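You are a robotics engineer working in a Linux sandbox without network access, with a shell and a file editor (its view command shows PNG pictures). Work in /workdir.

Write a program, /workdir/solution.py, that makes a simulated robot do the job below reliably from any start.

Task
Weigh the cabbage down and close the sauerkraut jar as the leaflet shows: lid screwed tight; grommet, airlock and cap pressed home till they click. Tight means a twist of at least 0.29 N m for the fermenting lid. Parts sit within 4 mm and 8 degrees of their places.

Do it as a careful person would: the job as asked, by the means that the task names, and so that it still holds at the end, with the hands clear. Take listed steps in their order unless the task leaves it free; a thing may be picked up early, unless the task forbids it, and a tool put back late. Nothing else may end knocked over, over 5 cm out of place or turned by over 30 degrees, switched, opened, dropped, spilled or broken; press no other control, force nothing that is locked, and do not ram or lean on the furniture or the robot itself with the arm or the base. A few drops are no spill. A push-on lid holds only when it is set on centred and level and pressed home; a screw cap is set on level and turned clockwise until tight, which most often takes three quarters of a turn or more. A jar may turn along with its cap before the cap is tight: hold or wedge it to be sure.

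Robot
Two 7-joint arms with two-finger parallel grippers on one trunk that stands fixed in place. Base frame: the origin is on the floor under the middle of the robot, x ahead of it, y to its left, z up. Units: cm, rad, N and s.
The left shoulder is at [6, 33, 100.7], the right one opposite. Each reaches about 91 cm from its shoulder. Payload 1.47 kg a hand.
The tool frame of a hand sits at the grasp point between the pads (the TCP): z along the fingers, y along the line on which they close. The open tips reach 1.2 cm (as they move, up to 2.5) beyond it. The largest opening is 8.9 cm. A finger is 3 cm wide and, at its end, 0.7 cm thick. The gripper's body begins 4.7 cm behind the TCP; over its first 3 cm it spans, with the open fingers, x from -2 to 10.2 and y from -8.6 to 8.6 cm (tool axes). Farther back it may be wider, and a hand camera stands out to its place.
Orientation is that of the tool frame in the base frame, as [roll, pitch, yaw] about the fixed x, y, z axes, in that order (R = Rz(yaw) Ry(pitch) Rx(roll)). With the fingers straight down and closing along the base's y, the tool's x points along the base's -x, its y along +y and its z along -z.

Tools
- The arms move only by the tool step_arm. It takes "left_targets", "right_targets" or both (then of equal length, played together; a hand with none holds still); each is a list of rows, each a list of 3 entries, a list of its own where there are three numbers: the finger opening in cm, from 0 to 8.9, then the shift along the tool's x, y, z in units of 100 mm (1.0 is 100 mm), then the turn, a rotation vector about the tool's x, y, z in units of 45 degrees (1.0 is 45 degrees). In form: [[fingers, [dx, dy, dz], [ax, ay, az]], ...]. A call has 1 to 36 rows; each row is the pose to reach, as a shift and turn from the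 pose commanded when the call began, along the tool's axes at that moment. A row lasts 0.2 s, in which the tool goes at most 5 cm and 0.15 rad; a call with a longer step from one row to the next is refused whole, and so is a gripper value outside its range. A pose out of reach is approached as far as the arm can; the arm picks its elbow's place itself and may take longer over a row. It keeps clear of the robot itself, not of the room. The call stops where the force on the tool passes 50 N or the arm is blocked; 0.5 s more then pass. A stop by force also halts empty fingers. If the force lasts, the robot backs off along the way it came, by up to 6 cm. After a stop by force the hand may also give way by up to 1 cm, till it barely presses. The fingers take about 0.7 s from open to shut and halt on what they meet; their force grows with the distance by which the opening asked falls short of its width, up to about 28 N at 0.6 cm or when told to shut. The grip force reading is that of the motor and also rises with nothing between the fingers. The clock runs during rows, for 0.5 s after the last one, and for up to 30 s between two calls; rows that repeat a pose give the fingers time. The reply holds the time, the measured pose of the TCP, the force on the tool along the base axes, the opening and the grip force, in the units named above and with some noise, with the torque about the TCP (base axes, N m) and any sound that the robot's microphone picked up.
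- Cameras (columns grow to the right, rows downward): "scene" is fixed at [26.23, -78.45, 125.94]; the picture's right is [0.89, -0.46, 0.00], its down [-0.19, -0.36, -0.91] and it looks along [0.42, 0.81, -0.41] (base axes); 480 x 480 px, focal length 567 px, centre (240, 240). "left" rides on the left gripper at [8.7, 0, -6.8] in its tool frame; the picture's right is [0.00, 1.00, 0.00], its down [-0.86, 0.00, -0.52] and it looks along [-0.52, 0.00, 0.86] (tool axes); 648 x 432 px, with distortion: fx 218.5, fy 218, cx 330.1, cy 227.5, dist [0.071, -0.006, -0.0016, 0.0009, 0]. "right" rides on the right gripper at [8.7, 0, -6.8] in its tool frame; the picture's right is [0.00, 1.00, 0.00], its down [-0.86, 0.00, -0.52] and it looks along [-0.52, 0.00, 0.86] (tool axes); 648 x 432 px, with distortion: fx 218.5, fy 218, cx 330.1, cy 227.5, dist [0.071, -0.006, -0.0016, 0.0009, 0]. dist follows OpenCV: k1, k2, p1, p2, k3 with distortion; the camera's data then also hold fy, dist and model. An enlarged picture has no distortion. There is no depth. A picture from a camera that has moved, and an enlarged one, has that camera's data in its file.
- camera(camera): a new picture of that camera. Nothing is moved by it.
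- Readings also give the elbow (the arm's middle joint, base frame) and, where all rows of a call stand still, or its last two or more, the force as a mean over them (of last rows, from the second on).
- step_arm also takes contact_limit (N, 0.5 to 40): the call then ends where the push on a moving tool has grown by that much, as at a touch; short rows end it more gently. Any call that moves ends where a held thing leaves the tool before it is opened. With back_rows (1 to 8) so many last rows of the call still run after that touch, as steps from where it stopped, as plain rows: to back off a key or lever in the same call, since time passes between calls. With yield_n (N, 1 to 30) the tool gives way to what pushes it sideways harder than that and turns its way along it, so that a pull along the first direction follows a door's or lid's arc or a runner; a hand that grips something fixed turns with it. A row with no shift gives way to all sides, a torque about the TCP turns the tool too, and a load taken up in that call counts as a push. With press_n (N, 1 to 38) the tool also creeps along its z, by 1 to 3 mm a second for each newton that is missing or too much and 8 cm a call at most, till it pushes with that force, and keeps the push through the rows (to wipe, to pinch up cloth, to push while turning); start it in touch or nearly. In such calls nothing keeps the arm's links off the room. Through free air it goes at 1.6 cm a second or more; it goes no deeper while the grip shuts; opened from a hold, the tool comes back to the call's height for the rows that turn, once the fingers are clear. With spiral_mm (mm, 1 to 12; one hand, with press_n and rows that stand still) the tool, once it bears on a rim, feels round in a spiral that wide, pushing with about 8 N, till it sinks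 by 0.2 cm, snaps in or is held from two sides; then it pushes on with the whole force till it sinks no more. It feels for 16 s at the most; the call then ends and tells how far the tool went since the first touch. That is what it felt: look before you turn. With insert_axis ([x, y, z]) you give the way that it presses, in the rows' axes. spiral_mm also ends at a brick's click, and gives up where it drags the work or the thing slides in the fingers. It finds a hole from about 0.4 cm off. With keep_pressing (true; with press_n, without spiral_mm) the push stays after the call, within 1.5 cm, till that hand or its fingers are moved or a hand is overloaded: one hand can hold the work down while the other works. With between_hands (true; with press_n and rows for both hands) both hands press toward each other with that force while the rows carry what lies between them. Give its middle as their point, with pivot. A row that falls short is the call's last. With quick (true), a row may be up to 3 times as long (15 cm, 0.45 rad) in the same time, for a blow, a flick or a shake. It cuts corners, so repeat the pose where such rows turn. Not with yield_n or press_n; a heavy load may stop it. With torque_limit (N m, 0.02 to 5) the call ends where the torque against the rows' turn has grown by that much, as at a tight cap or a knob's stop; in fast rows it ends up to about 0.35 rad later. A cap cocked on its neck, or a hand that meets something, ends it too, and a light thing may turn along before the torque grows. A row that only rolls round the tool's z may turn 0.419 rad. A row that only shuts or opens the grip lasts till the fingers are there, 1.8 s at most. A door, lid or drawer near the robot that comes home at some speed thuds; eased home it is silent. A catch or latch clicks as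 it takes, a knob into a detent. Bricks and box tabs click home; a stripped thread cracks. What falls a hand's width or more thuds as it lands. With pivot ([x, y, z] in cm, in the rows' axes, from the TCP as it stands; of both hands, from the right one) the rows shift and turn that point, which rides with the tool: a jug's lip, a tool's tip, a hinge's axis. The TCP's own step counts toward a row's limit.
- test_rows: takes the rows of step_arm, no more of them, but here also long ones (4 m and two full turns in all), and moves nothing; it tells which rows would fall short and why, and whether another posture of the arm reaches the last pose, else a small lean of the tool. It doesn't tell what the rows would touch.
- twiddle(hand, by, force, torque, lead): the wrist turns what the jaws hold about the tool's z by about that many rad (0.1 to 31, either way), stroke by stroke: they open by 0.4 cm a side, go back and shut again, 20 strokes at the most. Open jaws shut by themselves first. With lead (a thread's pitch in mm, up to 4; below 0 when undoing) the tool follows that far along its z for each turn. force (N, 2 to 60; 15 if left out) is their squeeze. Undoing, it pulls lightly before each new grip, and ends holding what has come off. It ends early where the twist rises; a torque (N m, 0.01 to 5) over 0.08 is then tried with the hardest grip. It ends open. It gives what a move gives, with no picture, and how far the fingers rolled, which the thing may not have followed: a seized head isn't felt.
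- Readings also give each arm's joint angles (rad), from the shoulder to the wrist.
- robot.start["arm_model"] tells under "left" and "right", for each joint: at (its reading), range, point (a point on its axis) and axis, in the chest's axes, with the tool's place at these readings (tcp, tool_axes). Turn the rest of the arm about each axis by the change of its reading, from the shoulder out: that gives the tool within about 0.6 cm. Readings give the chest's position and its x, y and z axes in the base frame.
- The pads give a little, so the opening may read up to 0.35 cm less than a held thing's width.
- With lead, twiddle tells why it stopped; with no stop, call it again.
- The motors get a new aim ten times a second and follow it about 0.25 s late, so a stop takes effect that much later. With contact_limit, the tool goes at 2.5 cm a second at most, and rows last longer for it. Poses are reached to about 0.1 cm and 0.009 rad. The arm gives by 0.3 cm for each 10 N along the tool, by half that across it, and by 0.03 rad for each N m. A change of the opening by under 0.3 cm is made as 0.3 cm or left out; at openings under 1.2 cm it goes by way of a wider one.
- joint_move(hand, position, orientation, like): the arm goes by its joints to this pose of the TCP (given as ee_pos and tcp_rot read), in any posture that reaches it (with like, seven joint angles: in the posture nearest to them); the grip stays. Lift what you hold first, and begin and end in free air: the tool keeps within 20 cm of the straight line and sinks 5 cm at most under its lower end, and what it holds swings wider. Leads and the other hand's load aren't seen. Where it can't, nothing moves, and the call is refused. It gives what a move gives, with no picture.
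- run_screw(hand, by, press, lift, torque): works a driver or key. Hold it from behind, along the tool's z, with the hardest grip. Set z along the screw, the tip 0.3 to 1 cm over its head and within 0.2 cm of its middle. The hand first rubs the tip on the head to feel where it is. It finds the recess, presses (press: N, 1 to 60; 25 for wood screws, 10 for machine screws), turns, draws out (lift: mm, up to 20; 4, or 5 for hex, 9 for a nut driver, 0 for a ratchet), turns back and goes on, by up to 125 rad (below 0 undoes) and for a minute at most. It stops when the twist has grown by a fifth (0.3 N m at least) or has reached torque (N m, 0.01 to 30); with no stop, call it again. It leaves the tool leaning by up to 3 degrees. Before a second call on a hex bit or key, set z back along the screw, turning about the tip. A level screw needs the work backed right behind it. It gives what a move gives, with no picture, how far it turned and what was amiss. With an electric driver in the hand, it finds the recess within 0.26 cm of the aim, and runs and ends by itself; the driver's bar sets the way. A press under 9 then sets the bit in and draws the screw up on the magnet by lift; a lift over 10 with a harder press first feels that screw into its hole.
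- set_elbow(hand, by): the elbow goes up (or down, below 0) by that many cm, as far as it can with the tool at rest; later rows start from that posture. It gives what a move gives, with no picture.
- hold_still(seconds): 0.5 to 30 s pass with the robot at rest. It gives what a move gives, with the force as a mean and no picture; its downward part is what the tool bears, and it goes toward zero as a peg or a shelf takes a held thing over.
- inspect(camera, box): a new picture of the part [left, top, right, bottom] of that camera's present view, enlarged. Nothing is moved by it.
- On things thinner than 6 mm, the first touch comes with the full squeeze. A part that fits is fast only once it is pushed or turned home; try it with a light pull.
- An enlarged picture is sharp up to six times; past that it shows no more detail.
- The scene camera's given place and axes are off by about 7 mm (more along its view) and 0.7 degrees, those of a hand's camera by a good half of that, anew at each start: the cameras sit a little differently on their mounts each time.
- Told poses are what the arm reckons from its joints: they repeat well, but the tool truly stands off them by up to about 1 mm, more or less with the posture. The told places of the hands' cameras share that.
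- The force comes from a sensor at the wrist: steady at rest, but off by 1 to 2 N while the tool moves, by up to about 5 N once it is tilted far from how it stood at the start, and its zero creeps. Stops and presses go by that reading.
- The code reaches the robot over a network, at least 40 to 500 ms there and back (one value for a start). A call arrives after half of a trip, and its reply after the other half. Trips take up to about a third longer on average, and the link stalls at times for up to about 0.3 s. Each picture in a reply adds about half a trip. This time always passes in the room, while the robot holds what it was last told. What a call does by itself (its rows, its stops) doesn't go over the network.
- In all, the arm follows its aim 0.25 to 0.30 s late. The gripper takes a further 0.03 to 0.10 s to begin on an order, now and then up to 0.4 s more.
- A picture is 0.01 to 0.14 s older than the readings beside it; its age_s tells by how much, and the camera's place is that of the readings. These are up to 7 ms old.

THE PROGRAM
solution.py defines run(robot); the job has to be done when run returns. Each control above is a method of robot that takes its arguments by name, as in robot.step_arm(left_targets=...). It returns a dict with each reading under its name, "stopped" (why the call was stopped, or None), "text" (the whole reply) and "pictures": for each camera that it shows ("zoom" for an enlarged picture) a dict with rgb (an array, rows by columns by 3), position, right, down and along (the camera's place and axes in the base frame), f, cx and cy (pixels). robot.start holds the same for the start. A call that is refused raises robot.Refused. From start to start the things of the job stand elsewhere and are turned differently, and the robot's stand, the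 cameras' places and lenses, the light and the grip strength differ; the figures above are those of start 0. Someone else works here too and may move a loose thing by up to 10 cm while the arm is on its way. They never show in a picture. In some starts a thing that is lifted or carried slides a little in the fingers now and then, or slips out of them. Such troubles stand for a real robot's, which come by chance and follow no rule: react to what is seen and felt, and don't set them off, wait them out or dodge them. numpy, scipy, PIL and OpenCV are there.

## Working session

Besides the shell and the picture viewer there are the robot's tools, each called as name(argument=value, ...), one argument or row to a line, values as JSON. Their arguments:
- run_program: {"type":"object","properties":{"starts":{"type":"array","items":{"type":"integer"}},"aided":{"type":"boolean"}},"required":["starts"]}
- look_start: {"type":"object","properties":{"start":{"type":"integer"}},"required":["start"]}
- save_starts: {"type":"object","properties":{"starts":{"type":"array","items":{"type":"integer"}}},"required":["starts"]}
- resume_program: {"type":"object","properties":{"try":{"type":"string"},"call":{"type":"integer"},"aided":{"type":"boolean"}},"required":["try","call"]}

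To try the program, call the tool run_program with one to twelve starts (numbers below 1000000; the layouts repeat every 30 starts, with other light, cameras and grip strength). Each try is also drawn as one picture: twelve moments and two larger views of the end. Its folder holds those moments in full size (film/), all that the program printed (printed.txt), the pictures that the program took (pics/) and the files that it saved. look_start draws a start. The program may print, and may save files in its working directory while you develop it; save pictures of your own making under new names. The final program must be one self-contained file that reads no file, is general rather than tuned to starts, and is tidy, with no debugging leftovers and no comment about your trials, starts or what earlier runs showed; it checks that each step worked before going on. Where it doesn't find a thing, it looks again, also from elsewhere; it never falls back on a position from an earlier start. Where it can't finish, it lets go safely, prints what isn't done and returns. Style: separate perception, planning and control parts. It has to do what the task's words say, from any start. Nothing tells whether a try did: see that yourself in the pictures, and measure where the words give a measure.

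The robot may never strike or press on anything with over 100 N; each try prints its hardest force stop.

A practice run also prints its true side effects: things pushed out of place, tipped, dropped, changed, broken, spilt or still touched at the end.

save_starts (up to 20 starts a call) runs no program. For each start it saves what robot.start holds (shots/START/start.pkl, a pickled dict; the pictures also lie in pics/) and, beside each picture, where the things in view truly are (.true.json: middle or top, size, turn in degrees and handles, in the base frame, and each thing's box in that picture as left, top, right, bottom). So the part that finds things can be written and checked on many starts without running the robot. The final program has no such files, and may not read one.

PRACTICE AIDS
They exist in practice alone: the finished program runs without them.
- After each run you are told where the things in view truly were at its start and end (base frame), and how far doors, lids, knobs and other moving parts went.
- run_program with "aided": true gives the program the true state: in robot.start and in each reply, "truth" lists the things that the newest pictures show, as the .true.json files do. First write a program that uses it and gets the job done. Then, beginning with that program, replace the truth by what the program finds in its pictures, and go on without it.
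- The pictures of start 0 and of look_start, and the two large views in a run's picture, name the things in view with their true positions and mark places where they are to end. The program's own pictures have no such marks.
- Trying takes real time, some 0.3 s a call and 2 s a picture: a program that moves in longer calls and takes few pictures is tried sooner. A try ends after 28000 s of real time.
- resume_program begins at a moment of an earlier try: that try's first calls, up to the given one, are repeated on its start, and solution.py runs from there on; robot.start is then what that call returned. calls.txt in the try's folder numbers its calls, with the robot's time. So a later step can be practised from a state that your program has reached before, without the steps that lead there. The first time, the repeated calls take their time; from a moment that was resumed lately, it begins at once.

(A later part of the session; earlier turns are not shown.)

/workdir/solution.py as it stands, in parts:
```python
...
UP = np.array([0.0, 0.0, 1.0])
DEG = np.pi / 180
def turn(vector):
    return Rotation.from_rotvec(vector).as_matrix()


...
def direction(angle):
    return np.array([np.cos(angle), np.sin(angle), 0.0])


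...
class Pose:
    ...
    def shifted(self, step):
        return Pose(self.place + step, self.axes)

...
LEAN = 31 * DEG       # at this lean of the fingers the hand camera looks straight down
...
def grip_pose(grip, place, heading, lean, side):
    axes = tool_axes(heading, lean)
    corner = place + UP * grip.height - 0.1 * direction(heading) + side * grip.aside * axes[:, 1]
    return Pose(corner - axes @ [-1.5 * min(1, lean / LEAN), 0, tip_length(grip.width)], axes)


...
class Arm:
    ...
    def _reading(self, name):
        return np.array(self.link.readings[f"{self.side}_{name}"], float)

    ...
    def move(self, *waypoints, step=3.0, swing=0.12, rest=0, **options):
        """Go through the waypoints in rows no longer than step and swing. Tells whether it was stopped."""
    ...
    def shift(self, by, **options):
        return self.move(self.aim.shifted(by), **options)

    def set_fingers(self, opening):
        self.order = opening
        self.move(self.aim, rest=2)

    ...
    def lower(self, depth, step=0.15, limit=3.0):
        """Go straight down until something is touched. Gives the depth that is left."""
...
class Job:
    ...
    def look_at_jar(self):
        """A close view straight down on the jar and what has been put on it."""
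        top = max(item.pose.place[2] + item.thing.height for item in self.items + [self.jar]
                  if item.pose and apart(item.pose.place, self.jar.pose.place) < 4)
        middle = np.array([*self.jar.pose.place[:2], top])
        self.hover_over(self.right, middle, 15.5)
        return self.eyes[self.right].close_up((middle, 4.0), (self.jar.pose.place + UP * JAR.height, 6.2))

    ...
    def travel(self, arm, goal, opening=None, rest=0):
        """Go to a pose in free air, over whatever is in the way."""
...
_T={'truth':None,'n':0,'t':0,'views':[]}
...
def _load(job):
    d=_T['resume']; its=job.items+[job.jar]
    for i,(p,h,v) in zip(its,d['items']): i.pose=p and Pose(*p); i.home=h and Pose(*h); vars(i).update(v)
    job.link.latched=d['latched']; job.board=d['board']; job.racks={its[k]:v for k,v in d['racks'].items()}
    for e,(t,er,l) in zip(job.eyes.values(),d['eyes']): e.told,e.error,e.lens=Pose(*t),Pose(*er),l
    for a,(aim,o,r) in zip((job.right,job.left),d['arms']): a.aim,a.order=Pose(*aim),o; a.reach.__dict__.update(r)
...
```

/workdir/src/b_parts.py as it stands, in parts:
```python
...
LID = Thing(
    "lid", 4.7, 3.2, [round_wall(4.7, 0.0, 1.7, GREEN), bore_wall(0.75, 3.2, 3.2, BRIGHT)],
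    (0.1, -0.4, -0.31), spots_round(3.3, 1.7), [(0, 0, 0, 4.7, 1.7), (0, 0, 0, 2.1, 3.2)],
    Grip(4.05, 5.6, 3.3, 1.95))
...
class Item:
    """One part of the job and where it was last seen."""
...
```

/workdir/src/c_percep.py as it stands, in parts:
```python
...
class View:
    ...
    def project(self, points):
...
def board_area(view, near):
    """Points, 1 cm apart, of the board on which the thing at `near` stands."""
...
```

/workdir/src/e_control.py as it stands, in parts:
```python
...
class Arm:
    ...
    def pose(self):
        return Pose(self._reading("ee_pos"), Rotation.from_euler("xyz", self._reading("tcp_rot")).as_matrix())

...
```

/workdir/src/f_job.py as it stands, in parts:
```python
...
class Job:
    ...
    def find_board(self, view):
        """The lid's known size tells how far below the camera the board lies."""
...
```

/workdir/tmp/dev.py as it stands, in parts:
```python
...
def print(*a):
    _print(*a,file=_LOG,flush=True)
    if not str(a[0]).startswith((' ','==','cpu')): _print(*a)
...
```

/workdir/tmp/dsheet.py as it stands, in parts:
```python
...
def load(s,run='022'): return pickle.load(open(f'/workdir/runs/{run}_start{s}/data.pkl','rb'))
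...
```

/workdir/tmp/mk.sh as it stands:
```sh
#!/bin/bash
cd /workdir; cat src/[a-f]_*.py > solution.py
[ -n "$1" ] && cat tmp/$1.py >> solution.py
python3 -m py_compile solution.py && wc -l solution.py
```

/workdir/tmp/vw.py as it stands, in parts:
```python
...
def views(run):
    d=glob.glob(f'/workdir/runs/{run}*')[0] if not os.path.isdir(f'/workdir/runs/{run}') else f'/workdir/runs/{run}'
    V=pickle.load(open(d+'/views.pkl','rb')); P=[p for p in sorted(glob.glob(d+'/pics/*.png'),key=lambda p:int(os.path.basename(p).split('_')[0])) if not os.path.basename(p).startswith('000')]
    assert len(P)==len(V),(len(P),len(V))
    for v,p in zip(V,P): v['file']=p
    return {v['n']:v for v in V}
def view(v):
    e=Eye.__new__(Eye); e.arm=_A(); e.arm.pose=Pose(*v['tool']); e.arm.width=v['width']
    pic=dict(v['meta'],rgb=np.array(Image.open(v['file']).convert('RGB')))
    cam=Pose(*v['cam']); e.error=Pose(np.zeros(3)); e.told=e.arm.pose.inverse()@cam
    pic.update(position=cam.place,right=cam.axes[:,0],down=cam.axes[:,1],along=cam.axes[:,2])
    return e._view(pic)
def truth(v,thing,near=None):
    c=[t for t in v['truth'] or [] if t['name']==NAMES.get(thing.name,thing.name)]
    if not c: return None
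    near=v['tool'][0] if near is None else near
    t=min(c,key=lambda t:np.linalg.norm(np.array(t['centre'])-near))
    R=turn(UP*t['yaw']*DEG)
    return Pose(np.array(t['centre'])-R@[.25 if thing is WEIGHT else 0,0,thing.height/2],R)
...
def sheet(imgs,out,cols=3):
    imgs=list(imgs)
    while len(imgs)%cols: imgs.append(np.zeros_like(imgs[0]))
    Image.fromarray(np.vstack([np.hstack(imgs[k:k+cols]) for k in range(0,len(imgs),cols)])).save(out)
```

```bash
cd /workdir && ls runs/030_start8; for s in 8 13 1 4; do echo "#### $s"; awk '/== fit lid/{f=1} /== fit grommet/{f=0} f' runs/030_start$s/log.txt | cut -c1-170 | grep -v "Tz -\?0.0" ; done; cat runs/030_start8/printed.txt
```

```text
calls.txt
ck_103_sealing_ring.pkl
ck_125_lid.pkl
ck_143_tighten.pkl
ck_184_grommet.pkl
ck_211_airlock_cup.pkl
ck_233_float_bell.pkl
ck_251_dust_cap.pkl
ck_26_press_disc.pkl
ck_49_half_weight.pkl
ck_66_half_weight.pkl
film
film.png
log.txt
pics
printed.txt
solution.py
views.pkl
#### 8
== fit lid t 245.7 call 125
   [128] measure     lid     [ 68.73 -19.05  75.02] s 0.99 d [0.01 0.01 0.13] tilt 0.0 err [0.03 0.05 0.02] Ttilt 0
   [131] pick_up     lid     [ 68.76 -19.06  74.98] s 0.75 d [ 0.03 -0.01  0.05] tilt 0.0 err [ 0.06  0.04 -0.02] Ttilt 0
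   [133] pick_up h -30->20 lean 31 goal [81.47 -8.88 86.87] merit 6.3 w 4.08 f 27.2 q [-0.08 -0.76  0.5 ]
   [135] HELD        lid     [ 77.6  -10.56  89.61] s 0.89 d [0.02 0.03 0.01] tilt 0.2 err [ 0.    0.03 -0.09] Ttilt 0
   [135] line_up     ng ring [81.5  -8.9  86.87] s 0.45 d [ 0.02 -0.02 -0.  ] tilt 0.0 err [-0.    0.1   0.02] Ttilt 0
      [137] ['stopped in row 12 (right hand): CONTACT'] z 91.76
   [139] lower left 0.54 foot [81.5  -8.91 86.86]
   [143] inspect_fit lid     [81.5  -8.91 86.87] s 0.98 d [ 0.   -0.01 -0.  ] tilt 0.0 err [-0.    0.09 -0.03] Ttilt 0
      [179] ['stopped in row 12 (right hand): the torque grew by the amount asked'] z 91.43
        h -21 z 91.43 Tz -0.13 F [ 1.  -1.2  0.2] w 3.97
        h -23 z 91.43 Tz 0.5 F [-0.8 -2.1  0.3] w 3.97
   [184] tighten_lid lid     [81.5  -8.95 86.37] s 0.98 d [ 0.01 -0.05 -0.  ] tilt 0.0 err [ 0.    0.05 -0.03] Ttilt 0
#### 13
== fit lid t 267.1 call 124
   [127] measure     lid     [ 62.5  -19.78  75.14] s 0.88 d [-0.01  0.02  0.24] tilt 0.0 err [0.   0.02 0.14] Ttilt 0
   [130] pick_up     lid     [ 62.6  -19.81  75.17] s 0.80 d [ 0.1  -0.04  0.27] tilt 0.0 err [ 0.1  -0.01  0.17] Ttilt 0
   [132] pick_up h 10->20 lean 31 goal [81.56 -8.9  87.  ] merit 6.5 w 4.05 f 18.8 q [ 0.11 -0.78  0.01]
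   [134] HELD        lid     [77.48 -9.96 89.86] s 0.80 d [-0.01 -0.06  0.18] tilt 1.4 err [0.12 0.15 0.06] Ttilt 0
   [134] line_up     ng ring [81.53 -8.88 87.01] s 0.49 d [-0.02  0.02  0.01] tilt 0.0 err [0.03 0.12 0.16] Ttilt 0
      [136] ['stopped in row 12 (right hand): CONTACT'] z 91.7
   [138] lower left 0.58 foot [81.57 -8.93 86.98]
   [142] inspect_fit lid     [81.51 -8.95 87.  ] s 0.88 d [-0.02 -0.06 -0.  ] tilt 0.0 err [0.01 0.05 0.1 ] Ttilt 0
      [178] ['stopped in row 10 (right hand): the torque grew by the amount asked'] z 91.49
        h -14 z 91.49 Tz -0.13 F [0.3 0.  0.5] w 3.96
        h -16 z 91.49 Tz 0.37 F [ 1.6 -0.7  0.4] w 3.96
        h -17 z 91.49 Tz 0.37 F [ 2.5 -1.3  0.5] w 3.99
        h -18 z 91.49 Tz 0.36 F [ 1.  -2.   0.6] w 3.99
        h -19 z 91.48 Tz 0.39 F [-0.6 -1.8  0.6] w 3.99
        h -20 z 91.48 Tz 0.41 F [ 0.6 -2.2  0.6] w 4.05
        h -21 z 91.48 Tz 0.31 F [-1.2 -2.1  1.1] w 4.05
        h -22 z 91.47 Tz 0.44 F [ 1.  -2.3  0.6] w 4.05
        h -23 z 91.47 Tz 0.43 F [ 1.2 -2.7  0.4] w 4.08
        h -24 z 91.46 Tz 0.44 F [ 0.6 -3.   0.6] w 4.08
        h -25 z 91.46 Tz 0.3 F [ 3.2 -1.   0.5] w 4.08
        h -26 z 91.46 Tz 0.36 F [-0.3 -2.6  0.5] w 4.08
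   [193] tighten_lid lid     [81.53 -8.96 86.49] s 0.91 d [ 0.01 -0.02 -0.01] tilt 0.0 err [0.03 0.04 0.09] Ttilt 0
#### 1
== fit lid t 324.3 call 144
   [147] measure     lid     [ 62.48 -19.81  75.13] s 1.00 d [0.01 0.01 0.14] tilt 0.0 err [-0.02 -0.01  0.13] Ttilt 0
   [151] pick_up     lid     [ 62.49 -19.75  75.06] s 0.85 d [0.01 0.06 0.08] tilt 0.0 err [-0.01  0.05  0.06] Ttilt 0
   [153] pick_up h 10->20 lean 31 goal [81.44 -9.03 87.03] merit 6.5 w 4.03 f 27.5 q [ 0.11 -0.76  0.02]
   [155] HELD        lid     [ 77.38 -10.91  89.72] s 0.88 d [-0.02  0.02  0.04] tilt 0.3 err [-0.02  0.09  0.02] Ttilt 0
   [155] line_up     ng ring [81.44 -9.04 87.04] s 0.53 d [-0.01 -0.01  0.  ] tilt 0.0 err [-0.06  0.06  0.19] Ttilt 0
      [161] ['stopped in row 12 (right hand): CONTACT'] z 91.74
   [163] lower left 0.47 foot [81.43 -9.07 86.95]
   [167] inspect_fit lid     [81.43 -9.08 87.02] s 1.00 d [-0.01 -0.04 -0.02] tilt 0.0 err [-0.07  0.02  0.12] Ttilt 0
      [203] ['stopped in row 7 (right hand): the torque grew by the amount asked'] z 91.6
        h -6 z 91.6 Tz -0.16 F [-2.4  0.9 -0.8] w 4.03
        h -8 z 91.59 Tz 0.18 F [-0.6  1.3 -0.7] w 4.03
        h -9 z 91.59 Tz 0.18 F [-0.8  0.4 -0.5] w 4.03
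        h -10 z 91.59 Tz 0.14 F [-2.5  0.8 -0.5] w 4.0
        h -11 z 91.59 Tz 0.15 F [-0.2  0.8 -0.7] w 4.0
        h -12 z 91.61 Tz 0.24 F [-0.6 -0.8 -0.7] w 4.0
        h -13 z 91.61 Tz 0.36 F [-0.4 -1.1 -0.8] w 3.95
        h -14 z 91.61 Tz 0.35 F [ 0.5 -1.2 -0.7] w 3.95
        h -14 z 91.6 Tz 0.47 F [ 1.2  0.9 -0.6] w 3.95
        h -15 z 91.6 Tz 0.6 F [ 2.9  1.6 -0.6] w 3.95
   [216] tighten_lid lid     [81.47 -9.01 86.51] s 1.00 d [ 0.04  0.07 -0.03] tilt 0.0 err [-0.03 -0.01  0.11] Ttilt 0
#### 4
== fit lid t 315.3 call 155
   [158] measure     lid     [ 62.51 -19.81  75.05] s 1.00 d [0.01 0.01 0.1 ] tilt 0.0 err [ 0.01 -0.01  0.05] Ttilt 0
   [162] pick_up     lid     [ 62.54 -19.78  75.06] s 0.87 d [0.03 0.03 0.1 ] tilt 0.0 err [0.04 0.02 0.06] Ttilt 0
   [164] pick_up h 10->20 lean 31 goal [81.47 -8.94 86.96] merit 6.5 w 4.05 f 22.0 q [ 0.2  -0.87  0.05]
   [166] HELD        lid     [ 77.94 -10.42  89.7 ] s 0.82 d [-0.02  0.01  0.04] tilt 0.2 err [ 0.05  0.08 -0.  ] Ttilt 0
   [166] line_up     ng ring [81.48 -8.94 86.97] s 0.56 d [ 0.01 -0.    0.  ] tilt 0.0 err [-0.02  0.06  0.12] Ttilt 0
      [172] ['stopped in row 12 (right hand): CONTACT'] z 91.71
   [174] lower left 0.54 foot [81.47 -8.93 86.91]
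   [178] inspect_fit lid     [81.49 -8.93 86.92] s 1.00 d [ 0.01  0.01 -0.04] tilt 0.0 err [-0.01  0.07  0.02] Ttilt 0
      [214] ['stopped in row 7 (right hand): the torque grew by the amount asked'] z 91.48
        h -3 z 91.48 Tz -0.21 F [0.  0.4 0.3] w 4.08
        h -6 z 91.48 Tz 0.15 F [ 1.9 -0.3  0.3] w 4.05
        h -7 z 91.48 Tz 0.16 F [ 1.7  0.1 -0.1] w 4.05
        h -8 z 91.49 Tz 0.13 F [1.7 0.4 0.2] w 4.05
        h -9 z 91.49 Tz 0.11 F [ 1.7 -0.2  0. ] w 4.01
        h -12 z 91.48 Tz 0.13 F [-0.4 -0.2  0.8] w 3.95
        h -13 z 91.48 Tz 0.17 F [-1.1  0.3  0.4] w 3.95
        h -14 z 91.48 Tz 0.28 F [-0.5 -0.5  0.3] w 3.95
        h -14 z 91.48 Tz 0.26 F [2.  0.7 0.3] w 3.95
        h -15 z 91.48 Tz 0.42 F [-0.3  0.4  0.1] w 3.95
   [230] tighten_lid lid     [81.52 -8.96 86.43] s 1.00 d [ 0.02 -0.03 -0.03] tilt 0.0 err [0.02 0.04 0.03] Ttilt 0
The jar is closed.
```

```bash
cd /workdir && cat > tmp/t9.py <<'E'
import pickle,sys,glob
for r in sys.argv[1:]:
    V=pickle.load(open(f'runs/{r}/views.pkl','rb')); print('##',r); last=None
    for v in V:
        t={x['name']:x for x in v['truth'] or []}
        if 'fermenting lid' in t:
            l=t['fermenting lid']; j=t.get('sauerkraut jar',{})
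            s=(tuple(l['centre']),l['yaw'],l.get('tilt'),j.get('yaw'),tuple(j.get('centre',())))
            if s[:3]!=last: print(v['n'],v['who'],s)
            last=s[:3]
print(V[-1]['truth'][0])
E
python3 tmp/t9.py 030_start8 030_start13 030_start1 030_start4
```

```text
## 030_start8
4 survey ((62.5, -19.8, 76.6), -90.0, 0, -90.0, (81.5, -9.0, 81.3))
24 look_at_jar ((68.7, -19.1, 76.6), -93.0, 0, -90.0, (81.5, -9.0, 81.3))
135 line_up ((77.6, -10.6, 91.3), -44.0, 0, -90.0, (81.5, -9.0, 81.3))
143 look_at_jar ((81.5, -9.0, 88.5), -44.0, 0, -90.0, (81.5, -9.0, 81.3))
184 look_at_jar ((81.5, -9.0, 88.0), -158.0, 0, -94.0, (81.5, -9.0, 81.3))
280 look_at_jar ((81.5, -9.0, 88.0), -157.0, 0, -94.0, (81.5, -9.0, 81.3))
## 030_start13
4 survey ((62.5, -19.8, 76.6), -90.0, 0, -90.0, (81.5, -9.0, 81.3))
134 line_up ((77.4, -10.1, 91.4), -80.0, 0, -90.0, (81.5, -9.0, 81.3))
142 look_at_jar ((81.5, -9.0, 88.5), -81.0, 0, -90.0, (81.5, -9.0, 81.3))
193 look_at_jar ((81.5, -9.0, 88.0), -180.0, 0, -94.0, (81.5, -9.0, 81.3))
204 line_up ((81.5, -9.0, 88.0), -179.0, 0, -94.0, (81.5, -9.0, 81.3))
## 030_start1
4 survey ((62.5, -19.8, 76.6), -90.0, 0, -90.0, (81.5, -9.0, 81.3))
155 line_up ((77.4, -11.0, 91.3), -80.0, 0, -89.0, (81.5, -9.1, 81.3))
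167 look_at_jar ((81.5, -9.1, 88.5), -80.0, 0, -89.0, (81.5, -9.1, 81.3))
216 look_at_jar ((81.5, -9.0, 88.0), -180.0, 0, -94.0, (81.5, -9.0, 81.3))
## 030_start4
4 survey ((62.5, -19.8, 76.6), -90.0, 0, -90.0, (81.5, -9.0, 81.3))
166 line_up ((77.9, -10.5, 91.3), -80.0, 0, -90.0, (81.5, -9.0, 81.3))
178 look_at_jar ((81.5, -9.0, 88.5), -81.0, 0, -90.0, (81.5, -9.0, 81.3))
230 look_at_jar ((81.5, -9.0, 88.0), -179.0, 0, -94.0, (81.5, -9.0, 81.3))
{'name': 'press disc', 'centre': [81.5, -8.9, 85.3], 'size': [7.4, 7.4, 3.5], 'yaw': -104.0, 'tilt': 0, 'foot_top_z': [83.6, 87.1]}
```

```bash
cd /workdir && awk '/== fit lid/{f=1} /== fit grommet/{f=0} f' runs/030_start9/log.txt | cut -c1-170 | grep -v "Tz -\?0.0" | tail -22; head -20 runs/030_start3/log.txt | cut -c1-170
cat > tmp/t10.py <<'E'
exec(open('tmp/vw.py').read())
import sys
imgs=[]
for r in sys.argv[1:]:
    V=views(r); v=[x for x in V.values() if x['who']=='survey'][0]; w=view(v)
    lid=truth(v,LID); b=board_area(w,lid.place)
    print(r,len(b),b.min(0),b.max(0),w.neutral)
    img=np.clip(w.rgb-12,0,255).astype(np.uint8).copy()
    for p in w.project(b): cv2.circle(img,(int(p[0]),int(p[1])),1,(255,0,0),-1)
    imgs.append(img)
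sheet(imgs,'tmp/o.png',2)
E
python3 tmp/t10.py 030_start3 030_start1 030_start6 030_start9
```

```text
== fit lid t 310.3 call 135
   [138] measure     lid     [ 62.47 -19.76  74.96] s 1.00 d [0.02 0.02 0.07] tilt 0.0 err [-0.03  0.04 -0.04] Ttilt 0
   [141] pick_up     lid     [ 62.47 -19.74  74.94] s 0.84 d [0.01 0.02 0.05] tilt 0.0 err [-0.03  0.06 -0.06] Ttilt 0
   [143] pick_up h 10->20 lean 31 goal [81.38 -8.9  86.84] merit 6.5 w 4.05 f 19.1 q [-0.07 -0.27 -0.03]
   [145] HELD        lid     [ 77.88 -10.17  89.54] s 0.87 d [-0.02 -0.    0.03] tilt 0.2 err [-0.01  0.13 -0.06] Ttilt 0
   [145] line_up     ng ring [81.37 -8.89 86.84] s 0.55 d [-0.02  0.01 -0.  ] tilt 0.0 err [-0.03  0.11 -0.01] Ttilt 0
      [147] ['stopped in row 12 (right hand): CONTACT'] z 91.69
   [149] lower left 0.54 foot [81.41 -8.91 86.82]
   [153] inspect_fit lid     [81.43 -8.92 86.81] s 1.00 d [ 0.06 -0.03 -0.03] tilt 0.0 err [-0.07  0.08 -0.09] Ttilt 0
      [189] ['stopped in row 7 (right hand): the torque grew by the amount asked'] z 91.29
        h -6 z 91.29 Tz 0.12 F [-0.7 -0.6 -0.3] w 4.05
        h -7 z 91.29 Tz 0.2 F [-0.6 -0.9 -0.1] w 4.05
        h -8 z 91.29 Tz 0.18 F [ 1.4 -0.9 -0.3] w 4.05
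        h -9 z 91.3 Tz 0.22 F [ 1.3 -0.6 -0.4] w 4.0
        h -10 z 91.3 Tz 0.18 F [ 1.3 -0.5 -0.3] w 4.0
        h -11 z 91.3 Tz 0.19 F [ 0.8 -1.4 -0.1] w 4.0
        h -12 z 91.29 Tz 0.25 F [-1.4 -1.3  0.1] w 3.96
        h -13 z 91.3 Tz 0.31 F [-2.  -0.8  0.1] w 3.96
        h -14 z 91.29 Tz 0.38 F [-1.7 -0.6 -0.2] w 3.96
        h -14 z 91.29 Tz 0.38 F [-0.4 -0.4 -0.2] w 3.96
        h -15 z 91.29 Tz 0.47 F [ 0.8 -1.8 -0.2] w 3.96
   [204] tighten_lid lid     [81.43 -8.92 86.28] s 1.00 d [ 0.    0.   -0.06] tilt 0.0 err [-0.07  0.08 -0.12] Ttilt 0
   [6] sight       lid     [ 62.73 -19.65  75.5 ] s 0.85 d [-0.11  0.04 -0.23] tilt 0.0 err [0.23 0.15 0.5 ] Ttilt 0
   [8] sight       lid     [ 62.87 -19.66  75.26] s 0.87 d [ 0.14 -0.01 -0.24] tilt 0.0 err [0.37 0.14 0.26] Ttilt 0
   [10] sight       lid     [ 62.5  -19.39  75.27] s 0.84 d [-0.37  0.27  0.01] tilt 0.0 err [0.   0.41 0.27] Ttilt 0
   [12] sight       lid     [ 62.83 -19.61  75.34] s 0.82 d [ 0.33 -0.22  0.07] tilt 0.0 err [0.33 0.19 0.34] Ttilt 0
   [14] sight       lid     [ 62.84 -20.05  75.32] s 0.78 d [ 0.01 -0.44 -0.02] tilt 0.0 err [ 0.34 -0.25  0.32] Ttilt 0
   [16] sight       lid     [ 62.79 -19.61  75.42] s 0.84 d [-0.05  0.44  0.1 ] tilt 0.0 err [0.29 0.19 0.42] Ttilt 0
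   mount miss 0.048 6 (np.float64(75.72390333734289), 3.0) [ 62.46 -19.82  75.07]
cpu 14 s
030_start3 1400 [ 57.5 -34.8  75. ] [90.5 17.2 75. ] [4.71 4.71 4.61]
030_start1 249 [ 54.5 -27.8  75. ] [ 70.5 -11.8  75. ] [4.8  5.   4.92]
030_start6 1691 [ 57.5 -34.8  75. ] [89.5 16.2 75. ] [4.7  4.78 4.77]
030_start9 1764 [ 56.5 -34.8  75. ] [89.5 17.2 75. ] [4.76 4.86 4.88]
```

View /workdir/tmp/o.png

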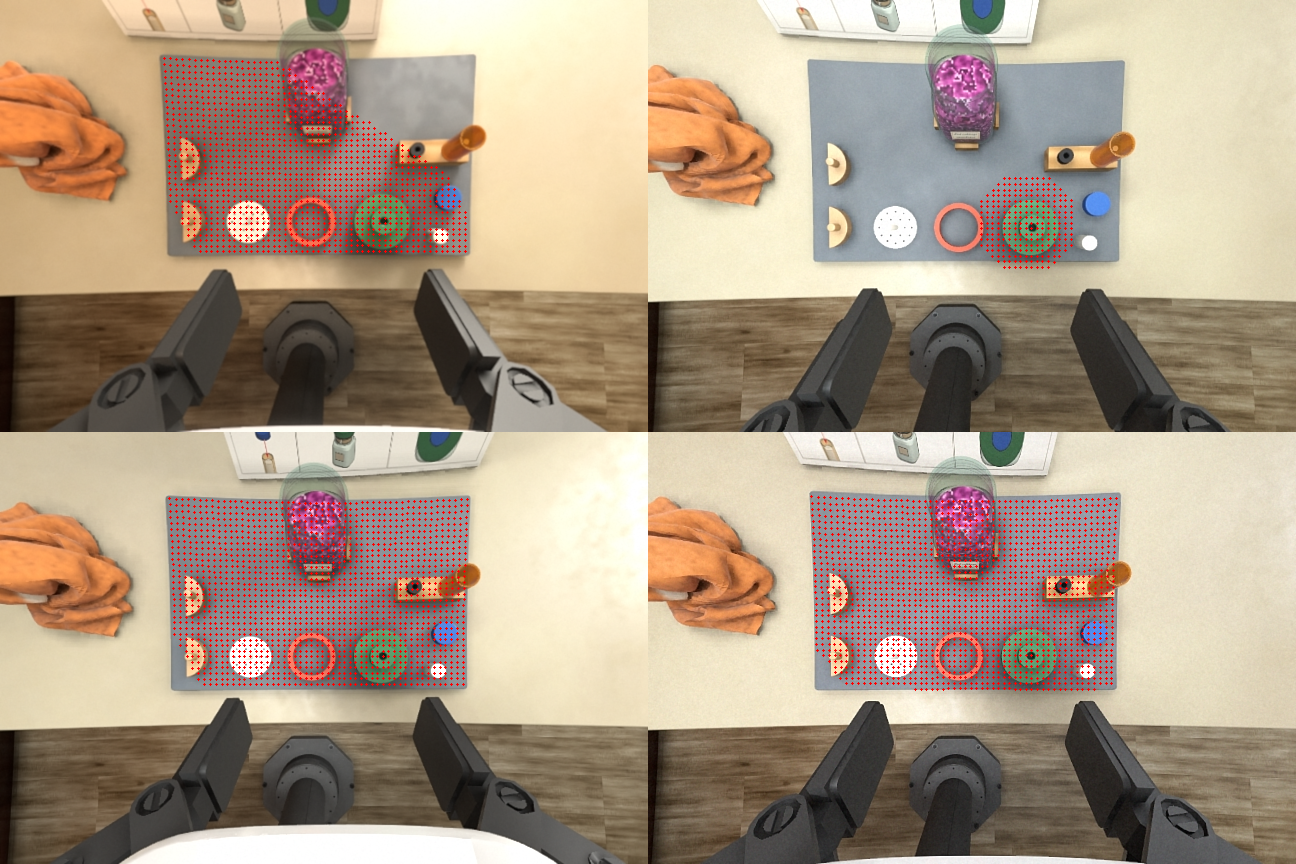

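```bash
cd /workdir && cat > tmp/t10.py <<'E'
exec(open('tmp/vw.py').read())
exec(open('src/e_control.py').read()); exec(open('src/f_job.py').read())
import sys
imgs=[]
for d in sorted(glob.glob('runs/0[23][0-9]_*')):
    r=os.path.basename(d)
    if not os.path.exists(d+'/views.pkl'): continue
    try: V=views(r)
    except Exception as e: continue
    vs=[x for x in V.values() if x['who']=='survey' and x['n']<8]
    if not vs: continue
    v=vs[0]; w=view(v)
    j=Job.__new__(Job); j.lid=Item(LID); j.board=None; j.find_board(w)
    b=j.board
    if b is None: print(r,'none'); continue
    print(r,len(b),b.min(0),b.max(0),w.neutral,j.lid.pose.place)
    img=np.clip(w.rgb-12,0,255).astype(np.uint8).copy()
    for p in w.project(b): cv2.circle(img,(int(p[0]),int(p[1])),1,(255,0,0),-1)
    if r in sys.argv: imgs.append(img)
if imgs: sheet(imgs,'tmp/o.png',2)
E
python3 tmp/t10.py 030_start3 030_start1
```

```text
023_start2 1696 [ 57.28 -34.83  75.08] [89.28 16.17 75.08] [4.67 4.77 4.8 ] [ 62.28 -19.83  75.08]
026_start2 1696 [ 57.03 -34.66  75.02] [89.03 16.34 75.02] [4.67 4.77 4.8 ] [ 62.03 -19.66  75.02]
027_start2 1696 [ 57.03 -34.66  75.02] [89.03 16.34 75.02] [4.67 4.77 4.8 ] [ 62.03 -19.66  75.02]
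029_start0 1785 [ 56.45 -35.19  75.8 ] [89.45 16.81 75.8 ] [4.67 4.76 4.78] [ 62.45 -20.19  75.8 ]
029_start11 1786 [ 56.17 -35.53  75.43] [89.17 16.47 75.43] [4.67 4.73 4.71] [ 62.17 -20.53  75.43]
029_start13 1558 [ 57.23 -34.52  76.47] [89.23 16.48 76.47] [4.54 4.66 4.63] [ 62.23 -19.52  76.47]
029_start5 1757 [ 56.64 -34.13  75.41] [89.64 17.87 75.41] [4.63 4.71 4.75] [ 62.64 -19.13  75.41]
030_start1 1731 [ 56.71 -34.94  75.83] [88.71 17.06 75.83] [4.77 4.88 4.89] [ 61.71 -19.94  75.83]
030_start13 1418 [ 56.29 -34.58  76.4 ] [89.29 16.42 76.4 ] [4.55 4.67 4.62] [ 62.29 -19.58  76.4 ]
030_start3 189 [ 57.83 -32.68  75.72] [ 71.83 -16.68  75.72] [4.69 4.74 4.62] [ 62.83 -19.68  75.72]
030_start4 1731 [ 57.58 -34.75  75.75] [89.58 17.25 75.75] [4.56 4.67 4.69] [ 62.58 -19.75  75.75]
030_start6 1789 [ 56.52 -35.02  74.68] [89.52 16.98 74.68] [4.69 4.77 4.76] [ 62.52 -20.02  74.68]
030_start7 1779 [ 56.73 -34.68  75.27] [89.73 17.32 75.27] [4.62 4.66 4.68] [ 62.73 -19.68  75.27]
030_start8 1731 [ 57.06 -34.7   75.26] [89.06 17.3  75.26] [4.82 4.82 4.76] [ 62.06 -19.7   75.26]
030_start9 1731 [ 57.42 -34.83  75.28] [89.42 17.17 75.28] [4.74 4.84 4.86] [ 62.42 -19.83  75.28]
```

```bash
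cd /workdir && cat runs/030_start13/calls.txt | sed -n 176,196p | cut -c1-120; ls runs/030_start13/*.pkl
cat > tmp/x1.py <<'E'

# experiment: twist with and without bearing down
def _exp(self):
    arm, grip = self.right, LID.grip
    axis=self.lid.pose.place.copy()
    def hand(h,dz=0): return grip_pose(grip, axis, h*DEG, LEAN, 1).shifted(-UP*dz)
    outward=direction(arm.reach.outward(axis)); sideways=np.cross(UP,outward)
    def bent(p,depth): return Pose(p.place - depth * (UP + 0.16 * outward), turn(0.0125 * depth * sideways) @ p.axes)
    self.travel(arm, hand(15,-3), grip.opening)
    arm.move(hand(15),step=.5,rest=2)
    _print({k:v for k,v in self.link.readings.items() if k.startswith('right') and 'joint' not in k})
    for mode in (0,1.0,1.8):
        arm.move(hand(15),rest=2); dz=0
        if mode:
            arm.lower(0.6,step=.1,limit=2); dz=hand(15).place[2]-arm.pose.place[2]
        idle=[]
        for k in range(4): arm.move(arm.aim,rest=1); idle.append(arm.twist)
        arm.set_fingers(grip.order); out=[]
        for h in np.arange(15,-12,-2.):
            arm.move(bent(hand(h,dz),mode),rest=2); out.append(f'{arm.twist:.2f}')
        _print('mode',mode,'dz %.2f'%dz,'idle',np.array(idle),' '.join(out),arm.force,arm._reading('gripper_force'))
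        arm.move(hand(-11,dz),rest=1); arm.set_fingers(grip.opening); arm.move(hand(-11),hand(2),hand(15))
    arm.shift(3*UP); self.look_at_jar()
    _print([(t['name'],t['centre'],t['yaw']) for t in _T['truth'] if 'lid' in t['name'] or 'jar' in t['name']])
Job.do=lambda s:(_load(s),_exp(s))
E
tmp/mk.sh dev; cat tmp/x1.py >> solution.py; cp runs/030_start13/ck_*_grommet.pkl tmp/resume.pkl
```

```text
176 398.2 s step_arm
177 401.6 s step_arm
178 405.2 s step_arm
179 406.6 s step_arm
180 408.1 s step_arm
181 409.5 s step_arm
182 411.0 s step_arm
183 412.4 s step_arm
184 413.9 s step_arm
185 415.3 s step_arm
186 416.7 s step_arm
187 418.2 s step_arm
188 419.6 s step_arm
189 421.1 s step_arm
190 422.7 s step_arm
191 424.3 s step_arm
192 428.0 s step_arm
193 428.3 s inspect
194 431.9 s step_arm
195 432.2 s camera
196 432.8 s inspect
runs/030_start13/ck_106_sealing_ring.pkl
runs/030_start13/ck_124_lid.pkl
runs/030_start13/ck_142_tighten.pkl
runs/030_start13/ck_193_grommet.pkl
runs/030_start13/ck_216_airlock_cup.pkl
runs/030_start13/ck_241_float_bell.pkl
runs/030_start13/ck_262_dust_cap.pkl
runs/030_start13/ck_28_press_disc.pkl
runs/030_start13/ck_51_half_weight.pkl
runs/030_start13/ck_71_half_weight.pkl
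runs/030_start13/views.pkl
1569 solution.py
```

resume_program(
  try="030_start13",
  call=193,
  aided=true,
)

```text
start 13: the program ran to its end; ended at 545 s after 78 calls; force stops 0; side effects: none; picture: runs/031_start13/film.png
truly, at the start (base frame, cm): press disc middle [62.5, 3.5, 76.7], turned -90.0 degrees; half weight middle [62.5, 12.4, 76.5], turned -90.0 degrees; half weight middle [73.0, 12.4, 76.5], turned -90.0 degrees; sealing ring middle [62.5, -7.6, 75.4], turned -90.0 degrees; float bell middle [60.0, -29.0, 76.5], turned -90.0 degrees; fermenting lid middle [62.5, -19.8, 76.6], turned -90.0 degrees; rubber grommet middle [74.0, -25.0, 77.4], turned -90.0 degrees; airlock cup middle [74.0, -30.8, 78.9], turned -90.0 degrees; dust cap middle [66.5, -31.2, 75.6], turned -90.0 degrees
truly, at the end (base frame, cm): press disc middle [81.6, -8.9, 85.3], turned -102.0 degrees; half weight middle [81.9, -6.9, 85.4], turned 83.0 degrees; half weight middle [81.5, -11.0, 85.4], turned -97.0 degrees; sealing ring middle [81.5, -9.0, 87.3], turned -106.0 degrees; float bell middle [60.0, -29.0, 76.5], turned -90.0 degrees; fermenting lid middle [81.5, -9.0, 88.0], turned 179.0 degrees; rubber grommet middle [74.0, -25.0, 77.4], turned -90.0 degrees; airlock cup middle [74.0, -30.8, 78.9], turned -90.0 degrees; dust cap middle [66.5, -31.2, 75.6], turned -90.0 degrees; slate slab middle [73.5, -9.0, 75.7], turned -90.0 degrees; sauerkraut jar middle [81.5, -9.0, 81.3], turned -94.0 degrees
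{'right_ee_pos': [81.45, -9.11, 91.34], 'right_tcp_rot': [3.14, -0.539, 0.267], 'right_wrist_force': [-0.2, 0.5, 0.3], 'right_wrist_torque': [-0.06, -0.01, -0.03], 'right_grip_width': 5.61, 'right_gripper_force': 0.0, 'right_elbow': [31.5, -28.49, 115.41], 'right_mean force': [-0.11, 0.43, 0.35]}
mode 0 dz 0.00 idle [-0.02 -0.03 -0.03 -0.03] -0.05 0.52 0.45 0.45 0.23 0.36 0.40 0.30 0.29 0.28 0.22 0.17 0.20 0.17 [0.86 3.32 0.37] 18.0
mode 1.0 dz 0.63 idle [-0.06 -0.04 -0.04 -0.05] -0.08 0.37 0.54 0.59 0.54 0.62 0.60 0.61 0.46 0.35 0.47 0.42 0.35 0.27 [ 1.47  2.53 10.08] 18.3
mode 1.8 dz 0.62 idle [-0.05 -0.05 -0.04 -0.05] -0.05 0.37 0.57 0.56 0.60 0.63 0.62 0.59 0.51 0.55 0.47 0.46 0.33 0.39 [-0.12  1.89 16.62] 17.5
[('fermenting lid', [81.5, -9.0, 88.0], 179.0), ('sauerkraut jar', [81.5, -9.0, 81.3], -94.0)]
The jar is closed.
```

```bash
cd /workdir
for d in runs/029_* runs/030_*; do echo "## $d"; grep -B1 -A1 "inspect_fit  weight" $d/log.txt | grep -v "^--\|== fit\|measure" | sed 's/  */ /g' | cut -c1-140;  grep "pick_up h" $d/log.txt | sed -n 2,3p | cut -c1-80; done 2>/dev/null | head -120
```

```text
## runs/029_start0
## runs/029_start11
## runs/029_start13
## runs/029_start5
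## runs/030_start1
 [64] lower left 0.00 foot [ 81.53 -10.87 84.55]
 [68] inspect_fit weight [ 81.28 -10.58 84.01] s 0.98 d [-0.27 0.31 0.02] tilt 0.0 yaw -89.2 err [-0.02 0.07 0.11] Ttilt 0 Tyaw -89.0
The half weight does not sit right yet.
 [82] lower left 0.09 foot [ 81.61 -10.94 83.97]
 [86] inspect_fit weight [ 81.64 -10.96 83.93] s 0.96 d [ 0.12 -0.04 -0.05] tilt 0.0 yaw -87.1 err [-0.05 -0.01 0.03] Ttilt 0 Tyaw -87.0
 [120] lower left -0.03 foot [81.36 -7.21 84.62]
 [124] inspect_fit weight [81.51 -7.35 84.06] s 1.00 d [ 0.13 -0.19 0.08] tilt 0.0 yaw 91.6 err [0.01 0.1 0.16] Ttilt 0 Tyaw 92.0
   [58] pick_up h 38->40 lean 31 goal [ 81.54 -10.88  83.98] merit 3.7 w 1.29 f 
   [76] pick_up h 59->60 lean 42 goal [ 81.55 -10.89  83.98] merit 0.1 w 1.29 f 
## runs/030_start13
 [67] lower left -0.09 foot [ 81.62 -10.77 84.57]
 [71] inspect_fit weight [ 81.58 -10.64 83.91] s 0.99 d [ 0.08 0.16 -0.04] tilt 0.0 yaw -93.2 err [-0.03 0.01 0.01] Ttilt 0 Tyaw -93.0
 [102] lower left 0.03 foot [81.57 -7.08 84.79]
 [106] inspect_fit weight [81.67 -6.98 83.99] s 0.98 d [0.12 0.09 0.04] tilt 0.0 yaw 86.5 err [0.08 0.07 0.09] Ttilt 0 Tyaw 86.0
   [59] pick_up h 41->40 lean 31 goal [ 81.51 -10.86  83.95] merit 3.7 w 1.29 f 
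   [79] pick_up h 90->-30 lean 22 goal [62.29 10.42 74.9 ] merit 9.5 w 1.29 f 16
## runs/030_start3
## runs/030_start4
 [65] lower left -0.03 foot [ 81.47 -10.79 84.28]
 [69] inspect_fit weight [ 81.38 -10.56 83.93] s 0.96 d [-0.12 0.28 0.02] tilt 0.0 yaw -91.7 err [-0.03 0.09 0.03] Ttilt 0 Tyaw -92.0
The half weight does not sit right yet.
 [86] lower left 0.05 foot [ 81.57 -10.78 84.01]
 [90] inspect_fit weight [ 81.54 -10.87 83.85] s 1.00 d [ 0.03 -0.02 -0.06] tilt 0.0 yaw -90.5 err [ 0.04 -0.02 -0.05] Ttilt 0 Tyaw -90.0
 [121] lower left -0.06 foot [81.47 -7.09 84.18]
 [125] inspect_fit weight [81.61 -7.02 83.9 ] s 0.95 d [ 0.11 0.1 -0.01] tilt 0.0 yaw 90.5 err [0.01 0.13 0. ] Ttilt 0 Tyaw 90.0
   [57] pick_up h 40->40 lean 31 goal [ 81.49 -10.85  83.91] merit 3.7 w 1.27 f 
   [77] pick_up h 58->60 lean 42 goal [ 81.5  -10.85  83.91] merit 0.1 w 1.27 f 
## runs/030_start6
 [62] lower left -0.04 foot [ 81.53 -10.91 84.24]
 [66] inspect_fit weight [ 81.55 -10.9 83.59] s 0.90 d [ 0.04 -0.03 -0.06] tilt 0.0 yaw -91.0 err [ 0.05 -0.05 -0.31] Ttilt 0 Tyaw -91.0
 [100] lower left 0.00 foot [81.6 -7.05 84.49]
 [104] inspect_fit weight [81.68 -7.07 83.72] s 1.00 d [0.15 0.07 0.07] tilt 0.0 yaw 88.7 err [-0.01 -0.02 -0.18] Ttilt 0 Tyaw 89.0
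   [56] pick_up h 40->40 lean 31 goal [ 81.5  -10.91  83.65] merit 3.7 w 1.28 f 
   [75] pick_up h 90->-20 lean 22 goal [62.52 10.98 74.89] merit 9.6 w 1.28 f 27
## runs/030_start7
 [59] lower left 0.05 foot [ 81.56 -10.93 83.87]
 [63] inspect_fit weight [ 81.55 -11.02 83.82] s 1.00 d [-0. -0.05 -0.04] tilt 0.0 yaw -91.0 err [ 0.05 -0.07 -0.08] Ttilt 0 Tyaw -91.0
 [100] lower left -0.04 foot [81.6 -7.25 84.55]
 [104] inspect_fit weight [81.72 -7.23 83.91] s 1.00 d [0.12 0.02 0.04] tilt 0.0 yaw 90.1 err [ 0.12 -0.08 0.01] Ttilt 0 Tyaw 90.0
   [54] pick_up h 61->60 lean 42 goal [ 81.59 -10.96  83.86] merit 3.7 w 1.3 f 1
   [72] pick_up h 90->-20 lean 22 goal [62.73 11.32 75.  ] merit 9.4 w 1.3 f 16.
## runs/030_start8
 [62] lower left -0.05 foot [ 81.54 -10.84 84.33]
 [66] inspect_fit weight [ 81.52 -10.75 83.75] s 0.88 d [ 0. 0.07 -0.07] tilt 0.0 yaw -89.6 err [ 0.02 0. -0.15] Ttilt 0 Tyaw -89.0
 [99] lower left 0.02 foot [81.42 -7.03 84.35]
 [103] inspect_fit weight [81.36 -7. 83.87] s 1.00 d [-0.11 0.07 0.05] tilt 0.0 yaw 91.4 err [-0.04 0.05 -0.03] Ttilt 0 Tyaw 92.0
   [57] pick_up h 39->40 lean 31 goal [ 81.52 -10.84  83.82] merit 3.7 w 1.27 f 
   [74] pick_up h 90->-40 lean 22 goal [61.06  9.3  74.93] merit 9.4 w 1.27 f 21
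## runs/030_start9
 [64] lower left -0.03 foot [ 81.42 -10.81 84.06]
 [68] inspect_fit weight [ 81.36 -10.7 83.76] s 1.00 d [-0.06 0.11 -0.03] tilt 0.0 yaw -93.9 err [-0.06 0.05 -0.14] Ttilt 0 Tyaw -94.0
 [97] lower left -0.05 foot [81.48 -7.06 84.44]
 [101] inspect_fit weight [81.53 -7.01 83.81] s 1.00 d [0.05 0.05 0.01] tilt 0.0 yaw 91.6 err [-0.08 0.14 -0.09] Ttilt 0 Tyaw 91.0
   [55] pick_up h 41->40 lean 31 goal [ 81.39 -10.81  83.79] merit 3.7 w 1.28 f 
   [76] pick_up h 90->-20 lean 22 goal [65.42  8.17 74.89] merit 9.4 w 1.28 f 16
```

```bash
cd /workdir && for p in "at bell" "grommet" "ock cup" "ng ring" "ss disc" "ust cap"; do grep -h "inspect_fit $p" runs/029_*/log.txt runs/030_*/log.txt | sed 's/  */ /g' | cut -c20-125 | sed 's/\[[^]]*\] s/s/;s/tilt 0.0//;s/Ttilt 0//' | tr '\n' '|'; echo; done; grep -h "caught\|Trying\|not sit" runs/029_*/log.txt runs/030_*/log.txt | sort | uniq -c
```

```text
at bell s 1.00 d [ 0.06 -0.02 0.12]  err [-0.06 0.06 0.31] |at bell s 1.00 d [ 0.11 -0.01 -0.04]  err [0.07 0.05 0.11] |at bell s 1.00 d [-0.01 0.01 0.1 ]  err [-0.02 0.13 0.21] |at bell s 1.00 d [ 0. -0.05 0.09]  err [ 0.05 0.03 -0.06] |at bell s 1.00 d [-0.03 -0.07 0.07]  err [ 0.14 -0.05 0.14] |at bell s 1.00 d [-0.01 -0.02 0.1 ]  err [-0.01 0.12 0.12] |at bell s 1.00 d [ 0.04 -0.03 0.1 ]  err [-0.08 0.13 0.1 ] |
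grommet s 0.96 d [-0.03 0.01 0.05]  err [-0.07 0.01 0.09] |grommet s 1.00 d [ 0.04 -0.04 -0.07]  err [0.07 0.03 0.03] |grommet s 0.77 d [ 0.02 -0.02 -0.04]  err [0.01 0.02 0.02] |grommet s 0.85 d [ 0.03 0.01 -0.02]  err [ 0.03 -0.02 -0.22] |grommet s 0.98 d [ 0.04 -0.02 0.05]  err [ 0.12 -0.07 -0.04] |grommet s 1.00 d [ 0.03 -0.01 -0.05]  err [ 0.02 0.04 -0.07] |grommet s 0.88 d [ 0.02 -0.04 0.07]  err [-0.05 0.04 -0.09] |
ock cup s 1.00 d [-0.02 -0. -0.06]  err [-0.03 0. 0.07] |ock cup s 1.00 d [ 0.07 0.01 -0.02]  err [0.08 0.05 0.08] |ock cup s 1.00 d [-0.01 0.02 -0.06]  err [-0.01 0.05 0. ] |ock cup s 1.00 d [ 0.04 -0. -0.06]  err [ 0.05 -0.02 -0.26] |ock cup s 1.00 d [ 0. 0.02 -0.02]  err [ 0.08 -0.06 -0.01] |ock cup s 1.00 d [ 0.02 -0. -0.03]  err [-0. 0.02 -0.06] |ock cup s 1.00 d [-0.04 0.01 -0.05]  err [-0.05 0.08 -0.11] |
ng ring s 0.97 d [-0. 0.03 0.01]  err [-0.06 0.07 0.19] |ng ring s 0.91 d [-0.03 0.02 0.02]  err [0.06 0.1 0.17] |ng ring s 0.84 d [-0.05 0.05 -0.01]  err [-0.03 0.06 0.1 ] |ng ring s 0.94 d [-0.06 0.03 -0.01]  err [ 0.06 0.01 -0.16] |ng ring s 0.80 d [ 0.01 0.06 -0. ]  err [ 0.09 -0.06 0.06] |ng ring s 0.91 d [-0.03 0.07 0.02]  err [-0.03 0.12 0.05] |ng ring s 0.93 d [-0.1 0.06 -0.06]  err [-0.02 0.1 -0.07] |
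s disc s 1.00 d [ 0.05 -0.06 -0.04]  err [0.02 0.04 0.14] |s disc s 1.00 d [-0.02 0.04 0.01]  err [0.02 0.06 0.16] |s disc s 0.99 d [ 0.07 0. -0.02]  err [-0.05 0.03 0.09] |s disc s 1.00 d [ 0.04 -0.06 -0.03]  err [ 0.04 0.02 -0.18] |s disc s 1.00 d [ 0.02 0.01 -0.03]  err [ 0.14 -0.07 0.04] |s disc s 0.97 d [ 0.02 0.04 -0.01]  err [0. 0.08 0.01] |s disc s 1.00 d [ 0.06 0.08 -0.03]  err [-0.02 0.15 -0.04] |
ust cap s 1.00 d [-0.02 0.02 -0.01]  err [-0.07 0.01 0.18] |ust cap s 1.00 d [-0.02 0.01 0. ]  err [0.09 0.05 0.15] |ust cap s 1.00 d [-0.02 -0.01 -0.05]  err [-0.01 0.04 0.06] |ust cap s 1.00 d [-0.02 0.04 -0.03]  err [ 0.01 0. -0.18] |ust cap s 1.00 d [ 0. 0.01 -0.04]  err [ 0.09 -0.05 0.02] |ust cap s 1.00 d [-0.01 -0.02 0.01]  err [-0.01 0.01 0.03] |ust cap s 1.00 d [-0.03 0.02 -0.05]  err [-0.07 0.04 -0.05] |
      1 The dust cap has caught on the rim; lining it up again.
      2 The half weight does not sit right yet.
      2 Trying again: the sealing ring slipped out of the fingers.grep: runs/029_*/log.txt: No such file or directory
grep: runs/029_*/log.txt: No such file or directory
grep: runs/029_*/log.txt: No such file or directory
grep: runs/029_*/log.txt: No such file or directory
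grep: runs/029_*/log.txt: No such file or directory
grep: runs/029_*/log.txt: No such file or directory
grep: runs/029_*/log.txt: No such file or directory
```

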